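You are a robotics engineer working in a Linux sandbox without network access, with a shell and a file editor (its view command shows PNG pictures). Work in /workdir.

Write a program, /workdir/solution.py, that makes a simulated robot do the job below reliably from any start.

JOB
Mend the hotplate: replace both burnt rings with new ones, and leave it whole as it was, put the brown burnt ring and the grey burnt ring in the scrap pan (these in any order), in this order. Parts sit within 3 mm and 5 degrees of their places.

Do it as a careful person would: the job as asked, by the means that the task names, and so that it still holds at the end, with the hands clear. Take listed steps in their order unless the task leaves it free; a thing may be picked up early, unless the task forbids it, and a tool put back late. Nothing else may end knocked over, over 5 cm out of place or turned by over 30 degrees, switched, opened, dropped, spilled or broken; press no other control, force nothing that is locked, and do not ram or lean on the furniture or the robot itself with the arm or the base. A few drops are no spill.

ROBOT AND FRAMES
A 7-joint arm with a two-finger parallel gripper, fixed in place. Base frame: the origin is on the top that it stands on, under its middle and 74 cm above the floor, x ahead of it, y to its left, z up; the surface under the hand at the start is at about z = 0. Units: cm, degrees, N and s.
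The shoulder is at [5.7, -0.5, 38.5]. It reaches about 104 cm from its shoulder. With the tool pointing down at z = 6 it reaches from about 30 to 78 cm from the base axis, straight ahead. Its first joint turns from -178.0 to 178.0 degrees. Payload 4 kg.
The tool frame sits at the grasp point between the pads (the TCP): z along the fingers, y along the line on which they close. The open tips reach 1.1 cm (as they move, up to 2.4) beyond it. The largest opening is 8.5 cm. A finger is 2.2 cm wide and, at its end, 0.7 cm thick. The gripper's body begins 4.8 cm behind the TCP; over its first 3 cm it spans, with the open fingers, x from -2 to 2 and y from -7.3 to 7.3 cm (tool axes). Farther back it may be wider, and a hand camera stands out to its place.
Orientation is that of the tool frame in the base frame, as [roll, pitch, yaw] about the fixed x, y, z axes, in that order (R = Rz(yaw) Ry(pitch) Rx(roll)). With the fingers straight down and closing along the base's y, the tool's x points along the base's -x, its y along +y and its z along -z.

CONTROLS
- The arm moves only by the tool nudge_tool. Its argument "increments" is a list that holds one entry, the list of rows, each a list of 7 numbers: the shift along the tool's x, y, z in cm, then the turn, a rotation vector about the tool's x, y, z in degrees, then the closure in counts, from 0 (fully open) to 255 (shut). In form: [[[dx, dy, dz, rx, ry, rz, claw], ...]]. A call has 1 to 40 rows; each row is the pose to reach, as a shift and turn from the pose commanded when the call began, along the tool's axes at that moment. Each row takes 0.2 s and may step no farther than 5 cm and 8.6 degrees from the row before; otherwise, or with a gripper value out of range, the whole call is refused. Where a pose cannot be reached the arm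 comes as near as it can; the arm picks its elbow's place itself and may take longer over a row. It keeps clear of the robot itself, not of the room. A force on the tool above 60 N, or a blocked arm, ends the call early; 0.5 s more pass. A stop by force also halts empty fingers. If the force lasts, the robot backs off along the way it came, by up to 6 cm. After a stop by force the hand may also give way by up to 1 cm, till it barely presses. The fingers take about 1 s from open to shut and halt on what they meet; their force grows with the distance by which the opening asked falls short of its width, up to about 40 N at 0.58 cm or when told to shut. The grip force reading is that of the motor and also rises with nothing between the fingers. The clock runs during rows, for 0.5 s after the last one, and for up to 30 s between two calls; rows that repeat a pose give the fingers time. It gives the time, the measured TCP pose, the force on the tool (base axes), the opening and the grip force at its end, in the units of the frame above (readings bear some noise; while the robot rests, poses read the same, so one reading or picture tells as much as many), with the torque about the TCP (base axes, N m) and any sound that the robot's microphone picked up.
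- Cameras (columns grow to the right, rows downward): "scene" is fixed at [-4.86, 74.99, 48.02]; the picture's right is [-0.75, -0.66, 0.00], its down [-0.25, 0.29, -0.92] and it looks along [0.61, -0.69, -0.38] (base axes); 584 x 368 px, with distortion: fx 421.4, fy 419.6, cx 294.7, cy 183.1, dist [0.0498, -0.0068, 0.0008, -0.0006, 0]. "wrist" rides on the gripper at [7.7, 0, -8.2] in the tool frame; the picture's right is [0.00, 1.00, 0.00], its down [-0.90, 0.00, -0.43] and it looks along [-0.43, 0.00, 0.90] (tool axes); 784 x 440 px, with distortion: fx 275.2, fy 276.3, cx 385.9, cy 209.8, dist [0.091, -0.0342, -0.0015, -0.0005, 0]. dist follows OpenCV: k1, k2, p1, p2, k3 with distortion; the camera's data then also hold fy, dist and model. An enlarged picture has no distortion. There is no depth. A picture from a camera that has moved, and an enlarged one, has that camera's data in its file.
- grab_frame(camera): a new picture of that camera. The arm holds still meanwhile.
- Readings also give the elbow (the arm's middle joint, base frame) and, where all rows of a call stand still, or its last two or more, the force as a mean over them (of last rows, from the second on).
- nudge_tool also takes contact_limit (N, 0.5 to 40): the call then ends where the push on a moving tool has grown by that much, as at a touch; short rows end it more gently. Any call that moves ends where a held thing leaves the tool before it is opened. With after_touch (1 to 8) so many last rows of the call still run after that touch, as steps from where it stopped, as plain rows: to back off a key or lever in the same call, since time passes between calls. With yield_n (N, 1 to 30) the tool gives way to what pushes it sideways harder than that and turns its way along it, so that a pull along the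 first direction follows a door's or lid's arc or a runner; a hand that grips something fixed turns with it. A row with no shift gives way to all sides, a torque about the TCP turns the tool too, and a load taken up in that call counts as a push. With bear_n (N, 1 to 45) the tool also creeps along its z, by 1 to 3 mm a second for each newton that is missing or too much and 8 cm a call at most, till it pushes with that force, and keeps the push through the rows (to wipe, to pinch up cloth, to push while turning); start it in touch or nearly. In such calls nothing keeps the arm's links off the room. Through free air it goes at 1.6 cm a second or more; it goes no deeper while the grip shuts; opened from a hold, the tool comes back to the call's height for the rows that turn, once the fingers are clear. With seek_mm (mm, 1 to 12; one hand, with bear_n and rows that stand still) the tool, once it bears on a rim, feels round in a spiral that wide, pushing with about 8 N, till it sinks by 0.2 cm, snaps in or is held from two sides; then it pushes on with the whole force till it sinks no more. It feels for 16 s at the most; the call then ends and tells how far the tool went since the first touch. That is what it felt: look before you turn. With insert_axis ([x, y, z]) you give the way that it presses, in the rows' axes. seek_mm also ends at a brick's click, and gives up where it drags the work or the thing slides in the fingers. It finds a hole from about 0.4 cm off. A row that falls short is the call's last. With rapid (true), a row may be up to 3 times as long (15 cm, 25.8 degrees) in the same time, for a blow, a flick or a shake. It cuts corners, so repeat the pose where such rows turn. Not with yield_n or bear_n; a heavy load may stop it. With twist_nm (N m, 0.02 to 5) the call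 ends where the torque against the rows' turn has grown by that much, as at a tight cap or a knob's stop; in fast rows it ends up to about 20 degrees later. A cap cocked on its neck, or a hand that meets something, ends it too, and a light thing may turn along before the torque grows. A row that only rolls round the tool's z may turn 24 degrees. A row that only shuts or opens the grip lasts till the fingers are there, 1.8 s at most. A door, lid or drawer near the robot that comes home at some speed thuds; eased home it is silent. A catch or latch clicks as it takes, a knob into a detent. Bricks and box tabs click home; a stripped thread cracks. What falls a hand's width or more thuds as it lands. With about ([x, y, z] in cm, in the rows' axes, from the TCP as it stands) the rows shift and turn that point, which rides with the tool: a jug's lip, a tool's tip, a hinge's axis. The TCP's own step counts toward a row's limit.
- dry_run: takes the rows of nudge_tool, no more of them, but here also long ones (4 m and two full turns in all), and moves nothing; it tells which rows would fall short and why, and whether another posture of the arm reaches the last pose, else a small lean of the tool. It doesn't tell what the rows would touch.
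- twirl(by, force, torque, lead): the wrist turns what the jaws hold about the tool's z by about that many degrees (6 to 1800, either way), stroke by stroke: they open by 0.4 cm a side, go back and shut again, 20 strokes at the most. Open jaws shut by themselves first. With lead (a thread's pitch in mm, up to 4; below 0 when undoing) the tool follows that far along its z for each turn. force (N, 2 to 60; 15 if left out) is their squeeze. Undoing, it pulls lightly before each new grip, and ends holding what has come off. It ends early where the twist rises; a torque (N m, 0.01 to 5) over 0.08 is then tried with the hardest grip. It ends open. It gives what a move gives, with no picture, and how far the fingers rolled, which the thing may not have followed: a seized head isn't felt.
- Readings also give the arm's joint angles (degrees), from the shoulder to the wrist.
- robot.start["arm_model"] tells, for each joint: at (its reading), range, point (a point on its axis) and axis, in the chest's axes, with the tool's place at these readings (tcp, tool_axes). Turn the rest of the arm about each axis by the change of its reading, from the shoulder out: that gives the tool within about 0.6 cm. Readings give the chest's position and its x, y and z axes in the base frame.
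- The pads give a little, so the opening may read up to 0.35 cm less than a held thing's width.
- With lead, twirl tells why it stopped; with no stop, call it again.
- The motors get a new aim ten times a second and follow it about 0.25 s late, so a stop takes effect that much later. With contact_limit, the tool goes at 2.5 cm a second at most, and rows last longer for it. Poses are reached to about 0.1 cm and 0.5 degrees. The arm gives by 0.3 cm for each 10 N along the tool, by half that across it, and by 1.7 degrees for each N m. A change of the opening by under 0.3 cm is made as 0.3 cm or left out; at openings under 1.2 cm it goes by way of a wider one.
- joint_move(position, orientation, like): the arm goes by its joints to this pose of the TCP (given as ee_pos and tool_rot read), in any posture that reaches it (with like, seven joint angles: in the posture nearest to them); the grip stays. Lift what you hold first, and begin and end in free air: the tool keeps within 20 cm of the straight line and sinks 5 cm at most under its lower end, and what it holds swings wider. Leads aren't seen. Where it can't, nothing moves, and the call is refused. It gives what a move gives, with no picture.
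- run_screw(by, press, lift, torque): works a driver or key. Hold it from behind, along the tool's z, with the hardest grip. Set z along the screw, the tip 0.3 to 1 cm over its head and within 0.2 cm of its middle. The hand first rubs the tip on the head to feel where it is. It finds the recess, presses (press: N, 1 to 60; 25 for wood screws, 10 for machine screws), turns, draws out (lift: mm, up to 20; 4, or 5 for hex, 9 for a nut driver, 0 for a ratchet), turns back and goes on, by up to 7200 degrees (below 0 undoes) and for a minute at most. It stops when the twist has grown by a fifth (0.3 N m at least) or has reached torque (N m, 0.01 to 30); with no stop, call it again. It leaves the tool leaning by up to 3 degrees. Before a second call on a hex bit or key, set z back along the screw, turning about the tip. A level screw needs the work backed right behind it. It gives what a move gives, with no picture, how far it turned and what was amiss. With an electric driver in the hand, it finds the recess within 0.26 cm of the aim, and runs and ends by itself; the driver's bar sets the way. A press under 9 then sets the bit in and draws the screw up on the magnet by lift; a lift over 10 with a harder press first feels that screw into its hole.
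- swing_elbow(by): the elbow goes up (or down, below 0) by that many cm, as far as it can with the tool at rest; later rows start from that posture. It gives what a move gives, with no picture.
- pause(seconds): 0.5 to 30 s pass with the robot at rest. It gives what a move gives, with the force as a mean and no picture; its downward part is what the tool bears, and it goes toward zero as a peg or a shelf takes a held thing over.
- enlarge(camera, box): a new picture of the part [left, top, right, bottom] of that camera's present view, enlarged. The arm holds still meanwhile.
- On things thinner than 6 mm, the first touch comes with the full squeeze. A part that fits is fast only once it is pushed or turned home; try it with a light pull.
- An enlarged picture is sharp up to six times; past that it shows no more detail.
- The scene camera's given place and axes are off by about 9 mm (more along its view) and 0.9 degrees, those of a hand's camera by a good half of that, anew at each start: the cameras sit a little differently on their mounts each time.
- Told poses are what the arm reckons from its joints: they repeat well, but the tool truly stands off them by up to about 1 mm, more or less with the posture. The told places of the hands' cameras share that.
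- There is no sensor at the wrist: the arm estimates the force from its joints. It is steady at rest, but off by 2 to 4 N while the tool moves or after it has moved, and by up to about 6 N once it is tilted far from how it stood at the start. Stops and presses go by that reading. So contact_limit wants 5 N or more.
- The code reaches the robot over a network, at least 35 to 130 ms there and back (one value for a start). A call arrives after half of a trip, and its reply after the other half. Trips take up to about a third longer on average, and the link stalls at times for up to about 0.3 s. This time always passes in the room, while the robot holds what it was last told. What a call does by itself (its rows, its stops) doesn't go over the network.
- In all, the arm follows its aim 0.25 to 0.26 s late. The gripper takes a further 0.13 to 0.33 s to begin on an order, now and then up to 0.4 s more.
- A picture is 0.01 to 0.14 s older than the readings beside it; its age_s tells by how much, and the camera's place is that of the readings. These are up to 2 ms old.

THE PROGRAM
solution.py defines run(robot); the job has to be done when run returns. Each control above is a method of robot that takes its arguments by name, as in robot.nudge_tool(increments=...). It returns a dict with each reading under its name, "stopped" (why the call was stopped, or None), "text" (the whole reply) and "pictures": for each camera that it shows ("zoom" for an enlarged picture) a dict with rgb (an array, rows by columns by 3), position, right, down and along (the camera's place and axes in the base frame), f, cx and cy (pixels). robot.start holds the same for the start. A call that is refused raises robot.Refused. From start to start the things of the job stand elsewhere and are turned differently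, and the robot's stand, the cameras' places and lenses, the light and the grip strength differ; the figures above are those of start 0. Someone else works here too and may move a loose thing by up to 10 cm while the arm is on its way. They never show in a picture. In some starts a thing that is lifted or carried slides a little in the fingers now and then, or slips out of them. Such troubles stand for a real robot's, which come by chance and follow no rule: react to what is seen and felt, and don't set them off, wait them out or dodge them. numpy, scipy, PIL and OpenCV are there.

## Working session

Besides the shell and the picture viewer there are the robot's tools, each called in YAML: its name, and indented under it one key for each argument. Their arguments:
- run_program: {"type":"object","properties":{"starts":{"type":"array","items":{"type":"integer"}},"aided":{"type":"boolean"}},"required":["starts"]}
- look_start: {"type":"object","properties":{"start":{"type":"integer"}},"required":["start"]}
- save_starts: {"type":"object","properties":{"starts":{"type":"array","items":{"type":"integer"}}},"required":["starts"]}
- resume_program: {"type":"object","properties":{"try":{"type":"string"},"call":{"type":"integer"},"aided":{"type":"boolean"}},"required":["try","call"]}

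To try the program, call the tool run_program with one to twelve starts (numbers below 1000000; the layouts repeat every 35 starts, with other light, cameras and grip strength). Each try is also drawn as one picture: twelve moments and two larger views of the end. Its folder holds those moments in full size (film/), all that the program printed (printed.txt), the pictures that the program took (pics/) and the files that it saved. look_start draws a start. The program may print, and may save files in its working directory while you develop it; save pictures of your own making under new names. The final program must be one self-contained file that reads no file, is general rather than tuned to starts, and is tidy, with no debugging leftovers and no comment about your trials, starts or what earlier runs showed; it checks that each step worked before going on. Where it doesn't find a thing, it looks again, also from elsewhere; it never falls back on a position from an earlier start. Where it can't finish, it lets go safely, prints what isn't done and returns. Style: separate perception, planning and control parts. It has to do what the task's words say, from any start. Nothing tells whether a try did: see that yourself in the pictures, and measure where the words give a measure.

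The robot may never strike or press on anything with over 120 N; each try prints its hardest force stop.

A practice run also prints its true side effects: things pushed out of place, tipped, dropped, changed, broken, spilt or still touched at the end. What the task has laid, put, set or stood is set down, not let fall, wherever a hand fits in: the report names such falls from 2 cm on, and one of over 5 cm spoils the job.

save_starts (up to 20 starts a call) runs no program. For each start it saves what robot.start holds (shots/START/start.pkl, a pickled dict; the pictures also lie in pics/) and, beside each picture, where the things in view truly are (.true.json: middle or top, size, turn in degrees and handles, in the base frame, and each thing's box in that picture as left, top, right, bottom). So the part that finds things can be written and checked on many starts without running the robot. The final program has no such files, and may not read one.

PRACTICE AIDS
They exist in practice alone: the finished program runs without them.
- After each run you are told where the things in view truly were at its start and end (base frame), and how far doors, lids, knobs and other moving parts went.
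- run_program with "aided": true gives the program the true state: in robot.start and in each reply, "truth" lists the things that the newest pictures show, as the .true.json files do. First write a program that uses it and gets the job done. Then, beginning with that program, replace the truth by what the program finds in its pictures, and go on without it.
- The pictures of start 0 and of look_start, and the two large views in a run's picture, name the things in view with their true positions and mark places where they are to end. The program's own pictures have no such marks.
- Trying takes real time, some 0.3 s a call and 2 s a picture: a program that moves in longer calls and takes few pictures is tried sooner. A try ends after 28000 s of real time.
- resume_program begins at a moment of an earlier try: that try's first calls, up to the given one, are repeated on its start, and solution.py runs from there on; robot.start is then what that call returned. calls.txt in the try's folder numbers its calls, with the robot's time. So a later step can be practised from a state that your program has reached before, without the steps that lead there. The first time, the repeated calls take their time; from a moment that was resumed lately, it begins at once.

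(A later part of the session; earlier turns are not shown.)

```bash
cd /workdir && ls -la . src dev && wc -l src/*.py dev/*.py && cat build.sh && cat src/00_head.py src/10_shapes.py
```

```text
.:
total 124
drwxr-xr-x  9 agent agent  4096 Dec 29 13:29 .
drwxr-xr-x 22 root  root   4096 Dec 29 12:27 ..
drwxr-xr-x  2 agent agent  4096 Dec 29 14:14 __pycache__
-rwxr-xr-x  1 agent agent   233 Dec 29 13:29 build.sh
drwxr-xr-x  3 agent agent  4096 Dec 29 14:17 dev
drwxr-xr-x  2 agent agent  4096 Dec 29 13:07 pics
drwxr-xr-x 30 agent agent  4096 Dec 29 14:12 runs
drwxr-xr-x 37 agent agent  4096 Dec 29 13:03 shots
-rw-r--r--  1 agent agent 78001 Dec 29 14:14 solution.py
drwxr-xr-x  2 agent agent  4096 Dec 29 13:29 src
drwxr-xr-x  3 agent agent  4096 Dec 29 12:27 start0
-rw-r--r--  1 agent agent   672 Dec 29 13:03 tab.py

dev:
total 132
drwxr-xr-x 3 agent agent 4096 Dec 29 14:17 .
drwxr-xr-x 9 agent agent 4096 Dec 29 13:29 ..
-rw-r--r-- 1 agent agent  290 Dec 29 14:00 c.py
-rw-r--r-- 1 agent agent 2675 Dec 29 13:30 fake.py
-rw-r--r-- 1 agent agent 1275 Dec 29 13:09 geo.py
-rw-r--r-- 1 agent agent 1209 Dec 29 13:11 kin0.py
-rw-r--r-- 1 agent agent 4375 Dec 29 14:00 ld.py
-rw-r--r-- 1 agent agent 1898 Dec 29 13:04 lib0.py
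-rw-r--r-- 1 agent agent  350 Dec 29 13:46 m.py
-rw-r--r-- 1 agent agent  489 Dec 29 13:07 mont.py
-rw-r--r-- 1 agent agent  608 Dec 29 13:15 mounts.pkl
drwxr-xr-x 2 agent agent 4096 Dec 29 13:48 src_010
-rw-r--r-- 1 agent agent  611 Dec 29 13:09 t1.py
-rw-r--r-- 1 agent agent  400 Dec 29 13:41 t10.py
-rw-r--r-- 1 agent agent 1252 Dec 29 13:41 t11.py
-rw-r--r-- 1 agent agent  429 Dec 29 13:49 t12.py
-rw-r--r-- 1 agent agent  928 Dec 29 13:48 t13.py
-rw-r--r-- 1 agent agent  596 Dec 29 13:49 t14.py
-rw-r--r-- 1 agent agent  625 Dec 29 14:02 t15.py
-rw-r--r-- 1 agent agent 1135 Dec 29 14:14 t16.py
-rw-r--r-- 1 agent agent  384 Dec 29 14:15 t17.py
-rw-r--r-- 1 agent agent 1128 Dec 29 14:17 t18.py
-rw-r--r-- 1 agent agent  858 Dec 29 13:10 t2.py
-rw-r--r-- 1 agent agent 2543 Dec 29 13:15 t3.py
-rw-r--r-- 1 agent agent 1239 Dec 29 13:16 t4.py
-rw-r--r-- 1 agent agent 2179 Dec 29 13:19 t5.py
-rw-r--r-- 1 agent agent  768 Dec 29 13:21 t6.py
-rw-r--r-- 1 agent agent 1366 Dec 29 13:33 t7.py
-rw-r--r-- 1 agent agent 1239 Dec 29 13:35 t8.py
-rw-r--r-- 1 agent agent  934 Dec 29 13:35 t9.py
-rw-r--r-- 1 agent agent 6087 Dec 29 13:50 tail.py

src:
total 96
drwxr-xr-x 2 agent agent  4096 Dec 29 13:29 .
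drwxr-xr-x 9 agent agent  4096 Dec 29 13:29 ..
-rw-r--r-- 1 agent agent  5031 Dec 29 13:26 00_head.py
-rw-r--r-- 1 agent agent 10561 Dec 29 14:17 10_shapes.py
-rw-r--r-- 1 agent agent 10254 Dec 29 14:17 20_fit.py
-rw-r--r-- 1 agent agent 13310 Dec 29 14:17 30_find.py
-rw-r--r-- 1 agent agent 16060 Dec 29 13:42 40_plan.py
-rw-r--r-- 1 agent agent  7245 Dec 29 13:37 50_control.py
-rw-r--r-- 1 agent agent  6225 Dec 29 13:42 60_scout.py
-rw-r--r-- 1 agent agent  6478 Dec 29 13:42 70_job.py
   149 src/00_head.py
   218 src/10_shapes.py
   194 src/20_fit.py
   267 src/30_find.py
   346 src/40_plan.py
   169 src/50_control.py
   128 src/60_scout.py
   132 src/70_job.py
     8 dev/c.py
    34 dev/fake.py
    22 dev/geo.py
    25 dev/kin0.py
    77 dev/ld.py
    36 dev/lib0.py
     8 dev/m.py
    11 dev/mont.py
    13 dev/t1.py
     7 dev/t10.py
    21 dev/t11.py
     9 dev/t12.py
     9 dev/t13.py
     8 dev/t14.py
     9 dev/t15.py
    16 dev/t16.py
     5 dev/t17.py
    12 dev/t18.py
    11 dev/t2.py
    41 dev/t3.py
    22 dev/t4.py
    30 dev/t5.py
    11 dev/t6.py
    21 dev/t7.py
    20 dev/t8.py
    15 dev/t9.py
    88 dev/tail.py
  2192 total
#!/bin/bash
cd /workdir
if [ "$1" = final ]; then cat src/*.py > solution.py; else cat src/*.py dev/tail.py > solution.py; fi
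python3 -m py_compile solution.py && wc -l solution.py; python3 -m pyflakes solution.py 2>/dev/null | head
"""Mend a two-burner hotplate, then put its burnt rings in the scrap pan.

Each burner is a stack of ring, cap and grate.  Burner by burner, the grate is
rested crosswise on its neighbour, the cap in a corner of the tray and the burnt
ring on the bench; a new ring goes on with its notch round the igniter, and cap
and grate go back.  When the hotplate is whole, the burnt rings go into the pan.

Parts: geometry, shapes, perception, planning, control, the job.
Units: cm, degrees, N.  Poses are 4 x 4 matrices in the robot's base frame.
"""
import functools
import itertools
from collections import namedtuple

import cv2
import numpy as np
from scipy.optimize import least_squares
from scipy.spatial.transform import Rotation

# ----------------------------------------------------------------------------
# Geometry
# ----------------------------------------------------------------------------

X, Y, Z = np.eye(3)


def pose(place=(0, 0, 0), yaw=0.0, axes=None):
    """A pose from a place and either a turn about z or a rotation matrix."""
    result = np.eye(4)
    c, s = np.cos(np.radians(yaw)), np.sin(np.radians(yaw))
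    result[:3, :3] = [[c, -s, 0], [s, c, 0], [0, 0, 1]] if axes is None else axes
    result[:3, 3] = place
    return result


def twist(step):
    """A pose from a shift and a rotation vector, six numbers in all."""
    turn = cv2.Rodrigues(np.radians(np.asarray(step[3:], float)))[0]
    return pose(step[:3], axes=turn)


def untwist(frame):
    return np.r_[frame[:3, 3], Rotation.from_matrix(frame[:3, :3]).as_rotvec(degrees=True)]


def inverse(frame):
    return pose(-frame[:3, :3].T @ frame[:3, 3], axes=frame[:3, :3].T)


def mapped(frame, points):
    return np.asarray(points, float) @ frame[:3, :3].T + frame[:3, 3]


def shifted(frame, by):
    return pose(frame[:3, 3] + by, axes=frame[:3, :3])


def at_height(frame, z):
    return pose([frame[0, 3], frame[1, 3], z], axes=frame[:3, :3])


def yaw_of(frame):
    return np.degrees(np.arctan2(frame[1, 0], frame[0, 0]))


def tilt_of(frame):
    return np.degrees(np.arccos(np.clip(frame[2, 2], -1, 1)))


def wrap(angle, period=360.0):
    return (angle + period / 2) % period - period / 2


def apart(a, b):
    """The level distance between two poses."""
    return float(np.linalg.norm(a[:2, 3] - b[:2, 3]))


def unit(vectors):
    return vectors / (np.linalg.norm(vectors, axis=-1, keepdims=True) + 1e-12)


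def heading(angles):
    a = np.radians(angles)
    return np.stack([np.cos(a), np.sin(a), np.zeros_like(a)], axis=-1)


def hand_pose(place, yaw, lean=0.0):
    """The tool pointing down, its camera side towards yaw, its fingers leaning that way."""
    return pose(place, yaw) @ twist([0, 0, 0, 0, -lean, 0]) @ np.diag([1.0, -1, -1, 1])


class Solid:
    """A box, or an upright cylinder (a tube, given a bore), in its own frame."""

    def __init__(self, frame, half, is_round=False, bore=0.0):
        self.frame, self.half = frame, np.asarray(half, float)
        self.is_round, self.bore = is_round, bore

    @classmethod
    def box(cls, low, high):
        low, high = np.minimum(low, high), np.maximum(low, high)
        return cls(pose((low + high) / 2), (high - low) / 2)

    @classmethod
    def cylinder(cls, radius, low, high, at=(0, 0), bore=0.0):
        return cls(pose([*at, (low + high) / 2]), [radius, radius, (high - low) / 2], True, bore)

    def moved(self, frame):
        return Solid(frame @ self.frame, self.half, self.is_round, self.bore)

    def local(self, points):
        return (points - self.frame[:3, 3]) @ self.frame[:3, :3]

    def distance(self, points):
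        """Signed distance of the points from the surface."""
        p = self.local(points)
        if self.is_round:
            radius = np.hypot(p[..., 0], p[..., 1])
            side = radius - self.half[0]
            if self.bore:
                side = np.maximum(side, self.bore - radius)
            over = np.stack([side, np.abs(p[..., 2]) - self.half[2]], axis=-1)
        else:
            over = np.abs(p) - self.half
        return np.linalg.norm(np.maximum(over, 0), axis=-1) + np.minimum(over.max(axis=-1), 0)

    def hides(self, points, eye):
        """Whether the solid lies between each point and the eye."""
        p = self.local(points)
        ray = self.local(eye) - p
        ray[np.abs(ray) < 1e-9] = 1e-9
        a, b = (-self.half - p) / ray, (self.half - p) / ray
        enter = np.maximum(np.minimum(a, b).max(axis=1), 0)
        leave = np.minimum(np.maximum(a, b).min(axis=1), 1)
        hit = leave > enter
        if self.is_round:
            def radius(t):
                return np.linalg.norm(p[:, :2] + t[:, None] * ray[:, :2], axis=1)
            nearest = -(p[:, :2] * ray[:, :2]).sum(1) / (ray[:, :2] ** 2).sum(1)
            hit &= radius(np.minimum(np.maximum(nearest, enter), leave)) < self.half[0]
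            hit &= np.maximum(radius(enter), radius(leave)) > self.bore
        return hit


def placed(solids, frame):
    return [solid.moved(frame) for solid in solids]


# ----------------------------------------------------------------------------
# Shapes of the parts, the hotplate and the hand
# ----------------------------------------------------------------------------
# The hotplate's frame lies on the bench midway between the burners, with x to
# its front and y along it.  A part's frame lies in the middle of its underside;
# a ring's x points to its notch.

BURNER_OFFSETS = (-10.0, 10.0)
BODY_LOW, BODY_HIGH, INLET = (-11.0, -20.0, 0.0), (11.0, 20.0, 8.5), 2.0
TRAY_Z, LIP_Z, TRAY_HALF = 8.5, 9.12, 8.2
SEAT_RADIUS, SEAT_Z, BOSS_RADIUS, BOSS_Z = 3.1, 9.9, 1.6, 10.6
IGNITER_X, IGNITER_RADIUS, IGNITER_Z = 2.65, 0.27, 11.1
RING_RADIUS, RING_BORE, RING_HEIGHT = 2.69, 1.68, 1.6
NOTCH_X, NOTCH_HALF = 2.16, 0.54
CAP_RADIUS, CAP_SPIGOT, CAP_HEIGHT = 2.9, 0.6, 1.5
CAP_SEAT_Z = SEAT_Z + RING_HEIGHT - CAP_SPIGOT
GRATE_HALF, GRATE_HEIGHT, FRAME_TOP, BAR_WIDTH, BAR_HEIGHT = 8.0, 5.5, 5.1, 0.72, 0.8
SPOKE_START, SPOKE_WIDTH, SPOKE_HEIGHT, LEG_WIDTH = 1.25, 0.7, 1.2, 0.8
STACKED_Z = TRAY_Z + 0.9
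PAN_HALF, PAN_HEIGHT, PAN_FLOOR, PAN_WALL = (8.0, 5.5), 3.0, 0.4, 0.3
TALLEST = 36.0
CAMERA_PLACE, CAMERA_AIM = (7.7, 0.0, -8.2), (-0.35, 0.0, 0.94)

DARK, ANY, BRIGHT = 1, 0, -1

# An edge in a cross-section: its corners (outwards, upwards), of which a camera sees the one that
# stands out farthest; how the inside looks against the outside; and how exact a mark it is.
Edge = namedtuple("Edge", "corners shade trust", defaults=(1.0,))


def wall_edges(low, high, shade, chamfer):
    """The outline of an upright wall with chamfers, and the rim of the face on top of it."""
    outline = Edge([(-chamfer, high), (0, high - chamfer), (0, low + chamfer), (-chamfer, low)], shade)
    if shade == DARK:
        return [outline, Edge([(-chamfer, high)], BRIGHT, 0.6)]
    return [outline, Edge([(-chamfer / 2, high - chamfer / 2)], ANY, 0.4)]


class Shape:
    """Edges to look for, swept along rows of numbered spots, and the solids of the body."""

    def __init__(self):
        self.sweeps, self.solids, self.spots = [], [], 0

    def sweep(self, places, outside, edges):
        spots = self.spots + np.arange(len(places))
        self.spots += len(places)
        for edge in edges:
            corners = np.asarray(edge.corners, float)
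            points = places[:, None] + outside[:, None] * corners[:, :1] + Z * corners[:, 1:]
            self.sweeps.append((points, np.cross(Z, outside), outside, spots, edge))

    def line(self, middle, length, outside, edges, spacing=0.5):
        count = max(int(length / spacing + 0.37), 2)
        steps = length * ((np.arange(count) + 0.5) / count - 0.5)
        self.sweep(middle + np.outer(steps, np.cross(Z, outside)), np.tile(outside, (count, 1)), edges)

    def circle(self, radius, sign, edges, gap=0.0, step=5.0):
        angles = np.arange(-180 + step / 2, 180, step)
        radial = heading(angles[np.abs(angles) >= gap])
        self.sweep(radial * radius, sign * radial, edges)

    def bar(self, middle, length, across, width, low, high):
        for out in (across, -across):
            self.line(middle + width / 2 * out, length - 0.6, out, wall_edges(low, high, DARK, 0.08))
        half = width / 2 * across + length / 2 * np.cross(Z, across)
        self.solids.append(Solid.box(middle - half + low * Z, middle + half + high * Z))

    def add(self, other, frame):
        turn = frame[:3, :3].T
        self.sweeps += [(mapped(frame, points), along @ turn, outside @ turn, spots + self.spots, edge)
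                        for points, along, outside, spots, edge in other.sweeps]
        self.solids += placed(other.solids, frame)
        self.spots += other.spots

    def outline(self, eye):
        """Points, directions, outward directions, spots, shades and trust of the edges as seen."""
        rows = []
        for points, along, outside, spots, edge in self.sweeps:
            outward = unit(np.cross(along, points.mean(axis=1) - eye))
            outward *= np.where((outward * outside).sum(axis=1) < 0, -1, 1)[:, None]
            pick = (points * outward[:, None]).sum(axis=2).argmax(axis=1)
            rows.append((points[np.arange(len(pick)), pick], along, outward, spots,
                         np.full(len(pick), edge.shade), np.full(len(pick), edge.trust)))
        return [np.concatenate(column) for column in zip(*rows)]


def fourfold(quarter):
    shape = Shape()
    for yaw in range(0, 360, 90):
        shape.add(quarter, pose(yaw=yaw))
    return shape


def grate_shape():
    quarter, middle = Shape(), GRATE_HALF - BAR_WIDTH / 2
    quarter.bar(middle * X, 2 * GRATE_HALF, X, BAR_WIDTH, FRAME_TOP - BAR_HEIGHT, FRAME_TOP)
    quarter.bar((SPOKE_START + middle) / 2 * X, middle - SPOKE_START, Y, SPOKE_WIDTH,
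                GRATE_HEIGHT - SPOKE_HEIGHT, GRATE_HEIGHT)
    quarter.solids.append(Solid(pose([middle, middle, (FRAME_TOP - BAR_HEIGHT) / 2]),
                                [LEG_WIDTH / 2, LEG_WIDTH / 2, (FRAME_TOP - BAR_HEIGHT) / 2]))
    return fourfold(quarter)


def cap_shape():
    shape = Shape()
    shape.circle(CAP_RADIUS, 1, wall_edges(CAP_SPIGOT, CAP_HEIGHT, DARK, 0.05))
    shape.solids.append(Solid.cylinder(CAP_RADIUS, CAP_SPIGOT, CAP_HEIGHT))
    return shape


def ring_shape(notched=True):
    shape, wall = Shape(), wall_edges(0, RING_HEIGHT, ANY, 0.1)
    shape.circle(RING_RADIUS, 1, wall, gap=15 * notched)
    shape.circle(RING_BORE, -1, wall, step=3.6)
    if notched:
        rim = [Edge([(0, RING_HEIGHT)], ANY)]
        shape.line(NOTCH_X * X, 0.8, X, rim, spacing=0.1)
        for out in (Y, -Y):
            shape.line((NOTCH_X + 0.23) * X - NOTCH_HALF * out, 0.3, out, rim, spacing=0.04)
    return shape


def hotplate_shape():
    """The whole hotplate: its bright body, the lips of its trays and the grates in them."""
    shape, lip = Shape(), Shape()
    lip.line(TRAY_HALF * X, 2 * TRAY_HALF - 1, X, [Edge([(0, LIP_Z)], DARK)])
    for y in BURNER_OFFSETS:
        shape.add(fourfold(lip), pose([0, y, 0]))
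        shape.add(grate_shape(), pose([0, y, TRAY_Z]))
        shape.solids.append(Solid.cylinder(CAP_RADIUS, TRAY_Z, CAP_SEAT_Z + CAP_HEIGHT, (0, y)))
    for out in (X, Y, -X, -Y):
        shape.line(BODY_HIGH * out, 2 * abs(np.cross(Z, out) @ BODY_HIGH) - 2, out,
                   [Edge([(-0.15, TRAY_Z)], BRIGHT, 0.2)], spacing=0.25)
    return shape


def pan_shape():
    """The pan's outline and walls."""
    shape = Shape()
    for along, across, length, width in ((X, Y, *PAN_HALF), (Y, X, *PAN_HALF[::-1])):
        for out in (across, -across):
            shape.line(width * out, 2 * length - 2.4, out, [Edge([(0, 0.2), (0, PAN_HEIGHT)], ANY)])
            shape.line((width - PAN_WALL) * out, 2 * length - 2.4, -out,
                       [Edge([(0, PAN_HEIGHT)], ANY), Edge([(0, PAN_FLOOR)], DARK, 0.3)])
            shape.solids.append(Solid.box(width * out - length * along, (width - PAN_WALL) * out
                                          + length * along + PAN_HEIGHT * Z))
    return shape


def hotplate_solids():
    """Body, knobs, lips and burners, and a guard for the leaflet and the board behind them."""
    solids = [Solid.box(BODY_LOW - INLET * X, BODY_HIGH),
              Solid(twist([-22.5, 0, 12.5, 0, -25, 0]), [2.0, 45.0, 15.0]),
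              Solid.box([-60, -70, 0], [-44, 70, TALLEST])]
    for y in BURNER_OFFSETS:
        lip = [Solid.box([TRAY_HALF, -TRAY_HALF - 0.5, TRAY_Z], [TRAY_HALF + 0.5, TRAY_HALF, LIP_Z])]
        for yaw in range(0, 360, 90):
            solids += placed(lip, pose([0, y, 0], yaw))
        solids += [Solid.box([BODY_HIGH[0], y - 1.8, 2.7], [BODY_HIGH[0] + 1.1, y + 1.8, 6.3]),
                   Solid.box([BODY_HIGH[0], y - 0.7, 2.7], [BODY_HIGH[0] + 2.8, y + 0.7, 6.3]),
                   Solid.cylinder(SEAT_RADIUS, TRAY_Z, SEAT_Z, (0, y)),
                   Solid.cylinder(BOSS_RADIUS, SEAT_Z, BOSS_Z, (0, y)),
                   Solid.cylinder(IGNITER_RADIUS, SEAT_Z, IGNITER_Z, (IGNITER_X, y))]
    return solids


def stand_solids():
    """The robot's foot, plate, post and column."""
    return [Solid.cylinder(10.5, 0, 6.5), Solid.box([-10, -16, 6], [12.3, 20, 10.3]),
            Solid.cylinder(3.2, 10, 130, (-5.5, 14.5)), Solid.cylinder(5.5, 10, 45, (6, 0))]


def tip_depth(opening):
    """How far the finger tips reach beyond the grasp point; they swing on 5.7 cm links."""
    return np.sqrt(5.715 ** 2 - (opening / 2 - 0.6) ** 2) - 3.3


def finger_solids(opening):
    """Pads, finger backs and the links that carry them, in the tool's frame."""
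    def link(start, end, half_width):
        start, end = np.array([0, *start]), np.array([0, *end])
        along = unit(end - start)
        return Solid(pose((start + end) / 2, axes=np.array([X, np.cross(along, X), along]).T),
                     [half_width, 0.6, np.linalg.norm(end - start) / 2 + 0.5])

    tip, pad = tip_depth(opening), opening / 2
    knuckle = (5.6 + 0.6 * min(opening / 5, 1), -6.4 - 0.27 * opening)
    finger = [Solid.box([-1.1, pad, tip - 1.0], [1.1, pad + 0.9, tip]),
              Solid.box([-1.1, pad, tip - 3.8], [1.1, pad + 1.5, tip - 1.0]),
              Solid.box([-1.4, pad, tip - 5.6], [1.4, pad + 2.6, tip - 3.8]),
              link((1.3, -7.75), (pad + 0.75, tip - 4.45), 2.0),
              link(knuckle, (pad + 2.55, tip - 5.1), 1.4), link((3.0, -8.35), knuckle, 1.4)]
    return finger + placed(finger, pose(yaw=180))


def hand_solids(opening):
    """Fingers, palm, wrist and camera in the tool's frame."""
    return finger_solids(opening) + [
        Solid.box([-2.0, -3.8, -9.0], [2.0, 3.8, -6.2]),
        Solid.cylinder(4.0, -24.0, -7.0), Solid.cylinder(5.5, -36.0, -24.0),
        Solid.box([-5.5, -2.0, -11.5], [-3.0, 2.0, -6.0]),
        Solid.box([3.0, -1.7, -11.5], [10.4, 1.7, -6.4]),
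        Solid.box([3.0, -4.7, -15.5], [7.8, 4.7, -11.5])]


# A kind of part: its shape and bulk, the opening of the fingers on it and on the way to it,
# and the height of the finger tips over its underside.
Kind = namedtuple("Kind", "name shape solids radius height width opening tip")

RING_SOLIDS = [Solid.cylinder(RING_RADIUS, 0, RING_HEIGHT, bore=RING_BORE)]
NEW_RING = Kind("new ring", ring_shape(), RING_SOLIDS, RING_RADIUS, RING_HEIGHT, 5.2, 7.0, 0.3)
BURNT_RING = NEW_RING._replace(name="burnt ring")
CAP = Kind("cap", cap_shape(), cap_shape().solids, CAP_RADIUS, CAP_HEIGHT, 5.8, 7.4, 0.3)
GRATE = Kind("grate", grate_shape(), grate_shape().solids, 11.3, GRATE_HEIGHT, 3.17, 5.5, 4.35)
PLAIN_RING, PAN, HOTPLATE = ring_shape(False), pan_shape(), hotplate_shape()
```

```bash
cd /workdir && cat src/20_fit.py src/30_find.py
```

```text
# ----------------------------------------------------------------------------
# Perception: pictures, and fitting shapes to their edges
# ----------------------------------------------------------------------------

Fit = namedtuple("Fit", "pose support seen")

MOUNT_PLAY = (0.5, 0.5, 0.7, 0.6, 0.6, 0.6)


class View:
    """A picture with its camera, and the solids that are known to block the view."""

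    def __init__(self, picture, mount=None, blockers=()):
        self.rgb = np.asarray(picture["rgb"])[..., :3].astype(np.float32)
        self.smooth = cv2.GaussianBlur(self.rgb, (0, 0), 0.8)
        axes = np.array([picture["right"], picture["down"], picture["along"]], float).T
        self.told = pose(picture["position"], axes=Rotation.from_matrix(axes).as_matrix())
        self.mount = np.eye(4) if mount is None else mount
        self.focal = np.array([picture["f"], picture.get("fy") or picture["f"]], float)
        self.middle = np.array([picture["cx"], picture["cy"]], float)
        dist = picture.get("dist")
        self.dist = np.zeros(5) if dist is None else np.asarray(dist, float)
        self.size = np.array(self.rgb.shape[1::-1])
        self.blockers = list(blockers)

    @property
    def camera(self):
        return self.told @ self.mount

    def project(self, points, camera=None):
        """Pixels of the points; those outside the lens's field land far off the picture."""
        p = mapped(inverse(self.camera if camera is None else camera), points)
        depth = np.maximum(p[..., 2], 1e-3)
        x, y = p[..., 0] / depth, p[..., 1] / depth
        r2 = np.minimum(x * x + y * y, 2.6)
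        k1, k2, p1, p2, k3 = self.dist
        gain = 1 + r2 * (k1 + r2 * (k2 + r2 * k3))
        u = x * gain + 2 * p1 * x * y + p2 * (r2 + 2 * x * x)
        v = y * gain + 2 * p2 * x * y + p1 * (r2 + 2 * y * y)
        return np.where((r2 < 2.6)[..., None], np.stack([u, v], -1) * self.focal + self.middle, -1e4)

    def sees(self, points, solids=(), border=3):
        """Which points lie in the picture with nothing in front of them."""
        pixels = self.project(points)
        free = ((pixels > border) & (pixels < self.size - 1 - border)).all(axis=1)
        eye = self.camera[:3, 3]
        for solid in itertools.chain(self.blockers, solids):
            if free.any():
                free[free] = ~solid.hides(points[free], eye)
        return free

    def sample(self, pixels, image=None):
        grid = np.ascontiguousarray(pixels.reshape(len(pixels), -1, 2), np.float32)
        colours = cv2.remap(self.smooth if image is None else image, grid, None, cv2.INTER_LINEAR,
                            borderMode=cv2.BORDER_REPLICATE)
        return colours.reshape(*pixels.shape[:-1], 3)

    def colours(self, points, solids=()):
        """The colours of those of the points that can be seen."""
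        points = points[self.sees(points, solids)]
        return self.sample(self.project(points)) if len(points) else np.zeros((0, 3))

    def plan_view(self, middle, half, height, scale):
        """The level plane at that height as seen from above: colours, mask and the cells' places."""
        ticks = np.arange(-half, half + 1e-6, 1 / scale)
        x, y = np.meshgrid(middle[0] + ticks, middle[1] + ticks)
        places = np.stack([x, y, np.full_like(x, height)], axis=-1)
        mask = self.sees(places.reshape(-1, 3), border=1).reshape(x.shape)
        return self.sample(self.project(places)), mask, places

    def pixels_per_cm(self, place):
        return self.focal[0] / max(np.linalg.norm(place - self.camera[:3, 3]), 1.0)


class EdgeScan:
    """The contrast across a shape's expected edges in one view, at a range of offsets."""

    STEP = 0.5
    CLEAR = 0.025

    def __init__(self, view, shape, frame, reach, solids=()):
        eye = mapped(inverse(frame), view.camera[:3, 3])
        local, along, outward, spots, shade, trust = shape.outline(eye)
        beside = mapped(frame, local + 0.12 * outward + 0.3 * unit(eye - local))
        keep = view.sees(beside, placed(shape.solids, frame) + list(solids))
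        turn = frame[:3, :3].T
        points, along, outward = mapped(frame, local), along @ turn, outward @ turn
        self.view, self.local, self.spots, self.trust = view, local[keep], spots[keep], trust[keep]
        self.offsets = np.arange(-np.ceil(reach) - 1, np.ceil(reach) + 1.1, self.STEP)
        points, along, outward, shade = points[keep], along[keep], outward[keep], shade[keep]
        self.pixels = view.project(points)
        tangent = unit(view.project(points + 0.02 * along) - self.pixels)
        normal = tangent[:, ::-1] * [1, -1]
        side = ((view.project(points + 0.02 * outward) - self.pixels) * normal).sum(axis=1)
        self.normals = normal * np.where(side < 0, -1, 1)[:, None]
        self.contrast = np.zeros((0, len(self.offsets)))
        if len(points):
            line = self.pixels[:, None] + self.offsets[:, None] * self.normals[:, None]
            profile = np.mean([view.sample(line + t * tangent[:, None])
                               for t in (-2.4, -1.2, 0, 1.2, 2.4)], axis=0)
            slope = np.gradient(np.sqrt(profile + 6), self.STEP, axis=1) / 6
            self.contrast = np.where(shade[:, None] == 0, np.sqrt((slope ** 2).mean(axis=2)),
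                                     np.maximum(shade[:, None] * slope.mean(axis=2), 0))

    def common_shift(self, reach):
        """Each edge's offset under the shift, slight turn and zoom that suits all of them best."""
        ticks = np.linspace(-reach, reach, 2 * int(min(reach, 16)) + 1)
        shifts = np.array([s for s in itertools.product(ticks, ticks) if np.hypot(*s) <= reach])
        spokes = self.pixels - self.pixels.mean(axis=0)
        zoom, turn = (((way * self.normals).sum(axis=1)) for way in (spokes, spokes[:, ::-1] * [1, -1]))
        steps = int(np.linalg.norm(self.local.std(axis=0)) / 5)
        votes = np.tanh(self.contrast / (3 * self.CLEAR)).astype(np.float32)
        votes = cv2.GaussianBlur(votes, (0, 0), sigmaX=max(1.0, reach / 10), sigmaY=0.01)
        some, options = slice(None, None, len(votes) // 400 + 1), []
        for a, b in itertools.product(range(-steps, steps + 1), repeat=2):
            warp = 0.015 * a * zoom + 0.02 * b * turn
            offsets = self.normals[some] @ shifts.T + warp[some, None]
            cells = np.clip(np.rint((offsets - self.offsets[0]) / self.STEP), 0, votes.shape[1] - 1)
            score = np.take_along_axis(votes[some], cells.astype(int), axis=1).sum(axis=0)
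            options.append((score.max(), self.normals @ shifts[score.argmax()] + warp))
        return max(options, key=lambda option: option[0])[1]

    def edges(self, expected, window):
        """The offset and the contrast of the edge that each point finds near the expected offset."""
        c = self.contrast
        peak = np.zeros_like(c)
        peak[:, 1:-1] = c[:, 1:-1] * ((c[:, 1:-1] >= c[:, :-2]) & (c[:, 1:-1] > c[:, 2:]))
        miss = (self.offsets - np.reshape(expected, (-1, 1))) / window
        best = (np.sqrt(peak) * np.exp(-miss ** 2) * (np.abs(miss) <= 1)).argmax(axis=1)
        rows, best = np.arange(len(c)), np.clip(best, 1, c.shape[1] - 2)
        before, here, after = (c[rows, best + k] for k in (-1, 0, 1))
        fine = np.clip((before - after) / (2 * (before - 2 * here + after) - 1e-9), -1, 1)
        offset = self.offsets[best] + fine * self.STEP
        return offset, peak[rows, best] * (np.abs(offset - expected) <= window)


def fit_shape(views, shape, frame, play, reach=0.6, solids=(), mount_play=None, skew=0.0):
    """Move a shape until its outline lies on the edges in the views.

    play is the expected error of the pose (shift and turn in the shape's own axes; 0 holds
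    that freedom fixed) and reach how far off, in cm, its edges may be at first.  With
    mount_play the camera's place on its mount is fitted too, and the views are updated.
    """
    play = np.r_[play, np.zeros(6) if mount_play is None else mount_play]
    free = play > 0
    first, first_mount = frame @ pose(yaw=skew), views[0].mount

    def unpack(x):
        step = np.zeros(12)
        step[free] = x * play[free]
        return first @ twist(step[:6]) @ pose(yaw=-skew), first_mount @ twist(step[6:])

    def residuals(x, matches):
        trial, mount = unpack(x)
        rows = [weight * ((scan.view.project(mapped(trial, scan.local), scan.view.told @ mount)
                           - scan.pixels) * scan.normals).sum(axis=1) - weight * offset
                for scan, offset, weight in matches]
        return np.concatenate(rows + [0.5 * x])

    x = np.zeros(free.sum())
    for stage, window in enumerate((0.25, 0.25, 0.15, 0.1, 0.1)):
        matches = []
        for view in views:
            scale = view.pixels_per_cm(frame[:3, 3])
            span = max(window * scale, 2.0)
            search = (reach, reach / 2, 0, 0, 0)[stage] * scale
            scan = EdgeScan(view, shape, frame, search + span, solids)
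            if len(scan.local) >= 8:
                expected = scan.common_shift(search) if search >= 1 else 0.0
                offset, contrast = scan.edges(expected, span)
                weight = scan.trust * np.tanh(contrast / (2 * scan.CLEAR)) / max(0.25 * span, 0.6)
                matches.append((scan, offset, weight))
        if not matches:
            return Fit(frame, 0.0, 0.0)
        x = least_squares(residuals, x, args=(matches,), loss="cauchy", max_nfev=12,
                          f_scale=3.0 if stage < 2 else 1.0).x
        frame, mount = unpack(x)
        if mount_play is not None:
            for view in views:
                view.mount = mount
    return judge_shape(views, shape, frame, solids)


def judge_shape(views, shape, frame, solids=()):
    """The share of a shape's visible outline that the views bear out, and the share visible."""
    found, seen = [], []
    for view in views:
        span = max(0.08 * view.pixels_per_cm(frame[:3, 3]), 1.3)
        scan = EdgeScan(view, shape, frame, span, solids)
        found.append(len(set(scan.spots[scan.edges(0.0, span)[1] > scan.CLEAR])))
        seen.append(len(set(scan.spots)))
    return Fit(frame, sum(found) / max(sum(seen), 8), max(seen) / shape.spots)


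# ----------------------------------------------------------------------------
# Perception: finding things
# ----------------------------------------------------------------------------

def brightness(colours):
    return np.log(colours.mean(axis=-1) + 8)


def redness(colours):
    return np.log((colours[..., 0] + 8) / (colours[..., 1] + 8))


def yellowness(colours):
    return np.log((colours[..., 1] + 8) / (colours[..., 2] + 8))


def peaks(score, spacing, least, count):
    """The cells of the highest separate peaks, best first."""
    top = cv2.dilate(score, np.ones((2 * spacing + 1, 2 * spacing + 1), np.uint8))
    rows, columns = np.nonzero((score >= top) & (score > least))
    order = np.argsort(-score[rows, columns])[:count]
    return list(zip(rows[order], columns[order]))


def match_pattern(view, middle, half, height, feature, pattern, radius):
    """The poses on the bench at which a pattern of high (1) and low (-1) values fits best."""
    scale = 1.5
    colours, mask, places = view.plan_view(middle, half, height, scale)
    mask = mask.astype(np.float32)
    image = feature(colours).astype(np.float32) * mask
    ticks = np.arange(-int(radius * scale), int(radius * scale) + 1) / scale
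    x, y = np.meshgrid(ticks, ticks)
    best, best_yaw = np.full(mask.shape, -1, np.float32), np.zeros(mask.shape)

    def total(values, kernel):
        return cv2.filter2D(values, -1, kernel, borderType=cv2.BORDER_CONSTANT)

    for yaw in range(0, 180, 5):
        c, s, _ = heading(yaw)
        signs = pattern(c * x + s * y, c * y - s * x).astype(np.float32)
        area = np.abs(signs)
        count = np.maximum(total(mask, area), 1)
        mean, mean_sign = total(image, area) / count, total(mask, signs) / count
        spread = np.maximum(total(image * image, area) / count - mean ** 2, 0) + 0.01
        score = (total(image, signs) / count - mean * mean_sign) / np.sqrt(
            spread * np.maximum(1 - mean_sign ** 2, 0.2))
        score *= np.clip(count / area.sum() / 0.8, 0, 1) ** 2
        best_yaw[score > best] = yaw
        best = np.maximum(best, score)
    return [(float(best[cell]), pose([*places[cell][:2], 0], best_yaw[cell]))
            for cell in peaks(best, int(6 * scale), 0.4, 3)]


def hotplate_pattern(x, y):
    """Two dark trays in a bright top."""
    from_tray = np.maximum(np.abs(x), np.abs(np.abs(y) - BURNER_OFFSETS[1]))
    top = (np.abs(x) < BODY_HIGH[0]) & (np.abs(y) < BODY_HIGH[1])
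    return 1.0 * (top & (from_tray > TRAY_HALF + 0.3)) - (from_tray < TRAY_HALF - 0.7)


def pan_pattern(x, y):
    """A red oblong with nothing red round it."""
    outside = np.maximum(np.abs(x) - PAN_HALF[0], np.abs(y) - PAN_HALF[1])
    return 1.0 * (outside < 0) - ((outside > 1) & (outside < 4))


def hotplate_guesses(view, middle, half):
    """Rough poses at which the hotplate may stand, each perhaps wrong by a half turn."""
    return [frame for score, frame in match_pattern(view, middle, half, LIP_Z, brightness,
                                                    hotplate_pattern, 24) if score > 0.55]


def face_front(views, hotplate):
    """Of a pose and its half turn, the one that has the dark knobs in front; None if neither has."""
    knobs = np.array([[BODY_HIGH[0] + x, y, 6.0] for x in (1.2, 1.6, 2.0) for y in BURNER_OFFSETS])

    def darkness(frame):
        solids = placed(HOTPLATE.solids + [Solid.box(BODY_LOW, BODY_HIGH)], frame)
        steps = [0.0]
        for view in views:
            left, knob, right = (view.colours(mapped(frame, knobs + y * Y), solids) for y in (-4, 0, 4))
            if min(len(left), len(knob), len(right)) > 1:
                left, knob, right = (np.median(brightness(c)) for c in (left, knob, right))
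                steps.append(min(left, right) - knob)
        return max(steps)

    best = max((hotplate, hotplate @ pose(yaw=180)), key=darkness)
    return best if darkness(best) > 0.3 else None


def find_pan(view, middle, half, solids=()):
    """The pose of the scrap pan, or None."""
    for score, guess in match_pattern(view, middle, half, PAN_HEIGHT / 2, redness, pan_pattern, 16):
        fits = [fit_shape([view], PAN, guess @ pose(shift), [1, 1, 0, 0, 0, 5], reach, solids)
                for shift, reach in ((0 * X, 1.5), (0.4 * X + 0.3 * Y, 0.3), (-0.4 * X - 0.3 * Y, 0.3))]
        fit = max(fits, key=lambda fit: fit.support)
        if score > 0.5 and fit.support > 0.55 and fit.seen > 0.5:
            return fit.pose
    return None


def edge_field(view, middle, half, height, scale):
    """The edges in a level plane, faint ones as strong ones, as doubled angles; and the cells' places."""
    image = np.sqrt(view.smooth + 6)
    gx, gy = cv2.Sobel(image, -1, 1, 0) / 8, cv2.Sobel(image, -1, 0, 1) / 8
    tensor = np.stack([gx * gx, gx * gy, gy * gy], axis=-1).mean(axis=2)
    tensor /= tensor[..., :1] + tensor[..., 2:] + 0.08 ** 2
    blur = max(0.1 * view.pixels_per_cm(np.r_[middle[:2], height]), 0.5)
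    _, mask, places = view.plan_view(middle, half, height, scale)
    pixels = view.project(places)
    xx, xy, yy = np.moveaxis(view.sample(pixels, cv2.GaussianBlur(tensor, (0, 0), blur)), -1, 0)
    u, v = np.moveaxis(np.gradient(pixels, axis=1) + 1j * np.gradient(pixels, axis=0), -1, 0)
    size = xx * np.abs(u) ** 2 + 2 * xy * (u * v.conj()).real + yy * np.abs(v) ** 2
    field = (xx * u * u + 2 * xy * u * v + yy * v * v) / (size + 1e-9) * (xx + yy)
    return field * cv2.erode(mask.astype(np.uint8), None), places


def search_shape(view, shape, guesses, half, count):
    """The guesses, slid about within a square, whose top edges match the picture best.

    The guesses stand at one place and height and differ in how they are turned and tilted.
    """
    scale, middle, eye = 5.0, guesses[0][:3, 3], view.camera[:3, 3]
    points, _, outward = shape.outline(1e3 * Z)[:3]
    on_top = points[:, 2] > points[:, 2].max() - 0.6
    points, outward = points[on_top], outward[on_top]
    height = middle[2] + points[:, 2].mean()
    field, places = edge_field(view, middle, half, height, scale)
    found = []
    for guess in guesses:
        rays, normals = mapped(guess, points) - eye, outward @ guess[:3, :3].T
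        cells = np.rint(scale * (eye + rays * (height - eye[2]) / rays[:, 2:] - middle)).astype(int)
        size = np.abs(cells[:, :2]).max()
        kernel = np.zeros((2 * size + 1, 2 * size + 1), complex)
        np.add.at(kernel, (size + cells[:, 1], size + cells[:, 0]),
                  (normals[:, 0] + 1j * normals[:, 1]) ** 2 / len(points))
        score = sum(cv2.filter2D(part(field).astype(np.float32), -1, part(kernel).astype(np.float32),
                                 borderType=cv2.BORDER_CONSTANT) for part in (np.real, np.imag))
        found += [(score[cell], shifted(guess, (places[cell] - middle) * [1, 1, 0]))
                  for cell in peaks(score, int(scale), 0.15, count)]
    best = []
    for _, frame in sorted(found, key=lambda option: -option[0]):
        if len(best) < count and all(apart(frame, other) > 0.8 or abs(
                wrap(yaw_of(frame) - yaw_of(other), 90)) > 7 for other in best):
            best.append(frame)
    return best


def notch_angle(views, frame, solids, span):
    """The turn, up to span, from a ring's x to where its face has a gap, and how plain the gap is."""
    angles = np.arange(-180, 180, 2)
    marks = []
    for view in views:
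        def band(radius):
            points = mapped(frame, radius * heading(angles) + RING_HEIGHT * Z)
            colours = np.sqrt(view.sample(view.project(points)) + 6)
            colours[~view.sees(points, solids)] = np.nan
            return sum(np.roll(colours, k, axis=0) for k in (-1, 0, 1)) / 3

        rim, face = (band(NOTCH_X + 0.13) + band(NOTCH_X + 0.25)) / 2, band(NOTCH_X - 0.17)
        gap = np.array([np.roll(rim, k, axis=0) for k in range(-5, 6)])
        steps = [np.linalg.norm(gap - beside, axis=2).mean(axis=0)
                 for beside in (face, np.roll(rim, 9, axis=0), np.roll(rim, -9, axis=0))]
        marks.append(np.nan_to_num(np.fmin(np.minimum(steps[0], steps[1]),
                                           np.minimum(steps[0], steps[2]))))
    mark = np.convolve(np.tile(np.mean(marks, axis=0), 3), np.ones(5) / 5, "same")[180:360]
    mark *= np.abs(angles) <= span
    return float(angles[mark.argmax()]), float(mark.max())


def fit_part(views, kind, frame, play, reach, solids=(), skew=0.0, notch_span=180):
    """Fit a part near a pose; a new ring's turn is then taken from its notch."""
    play = np.array(play, float)
    if kind is GRATE:
        return fit_shape(views, kind.shape, frame, play, reach, solids, skew=skew)
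    play[5] = 0
    fit = fit_shape(views, CAP.shape if kind is CAP else PLAIN_RING, frame, play, reach, solids,
                    skew=skew)
    if kind is not NEW_RING or fit.support < 0.5:
        return fit
    turn, plainness = notch_angle(views, fit.pose, solids, notch_span)
    if plainness < 0.5:
        return fit
    play[5] = 5
    return fit_shape(views, kind.shape, fit.pose @ pose(yaw=turn), play, 0.1, solids,
                     skew=skew - turn)


def is_sound(fit):
    return fit.support > 0.7 and fit.seen > 0.3


def refit(views, kind, frame, solids, notch_span=180):
    """The pose of a part if it still lies at about that place, height and tilt; else None."""
    if tilt_of(frame) > 0.01:
        fit = fit_part(views, kind, frame, [0.3, 0.3, 0.05, 0.5, 0.5, 3], 0.8, solids, 0, notch_span)
        return fit.pose if is_sound(fit) else None
    free = fit_part(views, kind, frame, [0.7, 0.7, 0.5, 8, 8, 5], 1.0, solids, 0, notch_span).pose
    rise, tilt = (0.3, 1.5) if kind is GRATE else (0.75, 6.0)
    if abs(free[2, 3] - frame[2, 3]) > rise or tilt_of(free) > tilt:
        return None
    fit = fit_part(views, kind, pose([*free[:2, 3], frame[2, 3]], yaw_of(free)),
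                   [0.3, 0.3, 0, 0, 0, 3], 0.3, solids, 0, 10)
    return fit.pose if is_sound(fit) else None


def is_brass(views, frame, solids=()):
    """Whether a ring's face or walls show the yellow of new brass."""
    rim = heading(np.arange(0, 360, 10))
    points = mapped(frame, np.vstack([2.2 * rim + RING_HEIGHT * Z, (RING_RADIUS + 0.02) * rim + 0.8 * Z,
                                      (RING_BORE - 0.02) * rim + 0.8 * Z]))
    solids = list(solids) + placed(RING_SOLIDS, shifted(frame, -0.05 * Z))
    colours = np.vstack([view.colours(points, solids) for view in views])
    return len(colours) > 10 and np.percentile(yellowness(colours) - redness(colours), 80) > 0.23


def find_new_rings(view, middle, half, solids):
    """The poses of the new rings that lie on the bench within a square."""
    fits = [fit_part([view], NEW_RING, guess, [0.5, 0.5, 0, 0, 0, 0], 0.4, solids)
            for guess in search_shape(view, PLAIN_RING, [pose([*middle[:2], 0])], half, 8)]
    return [fit.pose for fit in fits
            if is_sound(fit) and fit.seen > 0.6 and is_brass([view], fit.pose, solids)]


def find_part(views, kind, last, heights, half, solids):
    """Fits of the parts of a kind that lie, perhaps tilted, near a pose and at about these heights."""
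    turns, shape = [np.eye(4)], CAP.shape if kind is CAP else PLAIN_RING
    if kind is GRATE:
        tilts = [0 * X] + list(12 * heading(np.arange(0, 360, 60)))
        turns, shape = [pose(5 * Z) @ twist([0, 0, 0, *tilt]) @ pose(-5 * Z, yaw)
                        for yaw in range(-44, 46, 4) for tilt in tilts], kind.shape
    guesses = [guess for view in views for z in heights for guess in search_shape(
        view, shape, [pose([*last[:2, 3], z], yaw_of(last)) @ turn for turn in turns],
        half + kind.radius, 5)]
    fits = [fit_part(views, kind, guess, [1, 1, 1, 12, 12, 5], 1.2, solids) for guess in guesses]
    fits = [fit_part(views, kind, fit.pose, [1, 1, 1, 12, 12, 5], 0.5, solids)
            for fit in fits if fit.support > 0.5]
    return sorted((fit for fit in fits if is_sound(fit) and (
        kind in (CAP, GRATE) or is_brass(views, fit.pose, solids) == (kind is NEW_RING))),
                  key=lambda fit: -fit.support)


def bench_share(views, place, radius, solids):
    """How much of a disc at the bench's height has the bench's wood colour in some view."""
    ticks = np.linspace(-radius, radius, 11)
    points = np.array([[place[0] + x, place[1] + y, 0] for x in ticks for y in ticks
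                       if np.hypot(x, y) <= radius])
    wood, other = np.zeros(len(points), bool), np.zeros(len(points), bool)
    for view, colour in views:
        free = view.sees(points, solids)
        if free.any():
            seen = view.sample(view.project(points[free]))
            like = ((np.abs(yellowness(seen) - yellowness(colour)) < 0.13)
                    & (np.abs(redness(seen) - redness(colour)) < 0.2))
            wood[free] |= like
            other[free] |= ~like
    return float(wood.mean())


def bench_colour(view, hotplate, solids):
    """The usual colour of the bench beside the hotplate, or None where too little shows."""
    points = np.array([[x, y, 0] for x in range(-12, 19, 2) for y in range(-40, 41, 2)
                       if x > 13 or abs(y) > 22])
    colours = view.colours(mapped(hotplate, points), solids)
    return np.median(colours, axis=0) if len(colours) > 20 else None
```

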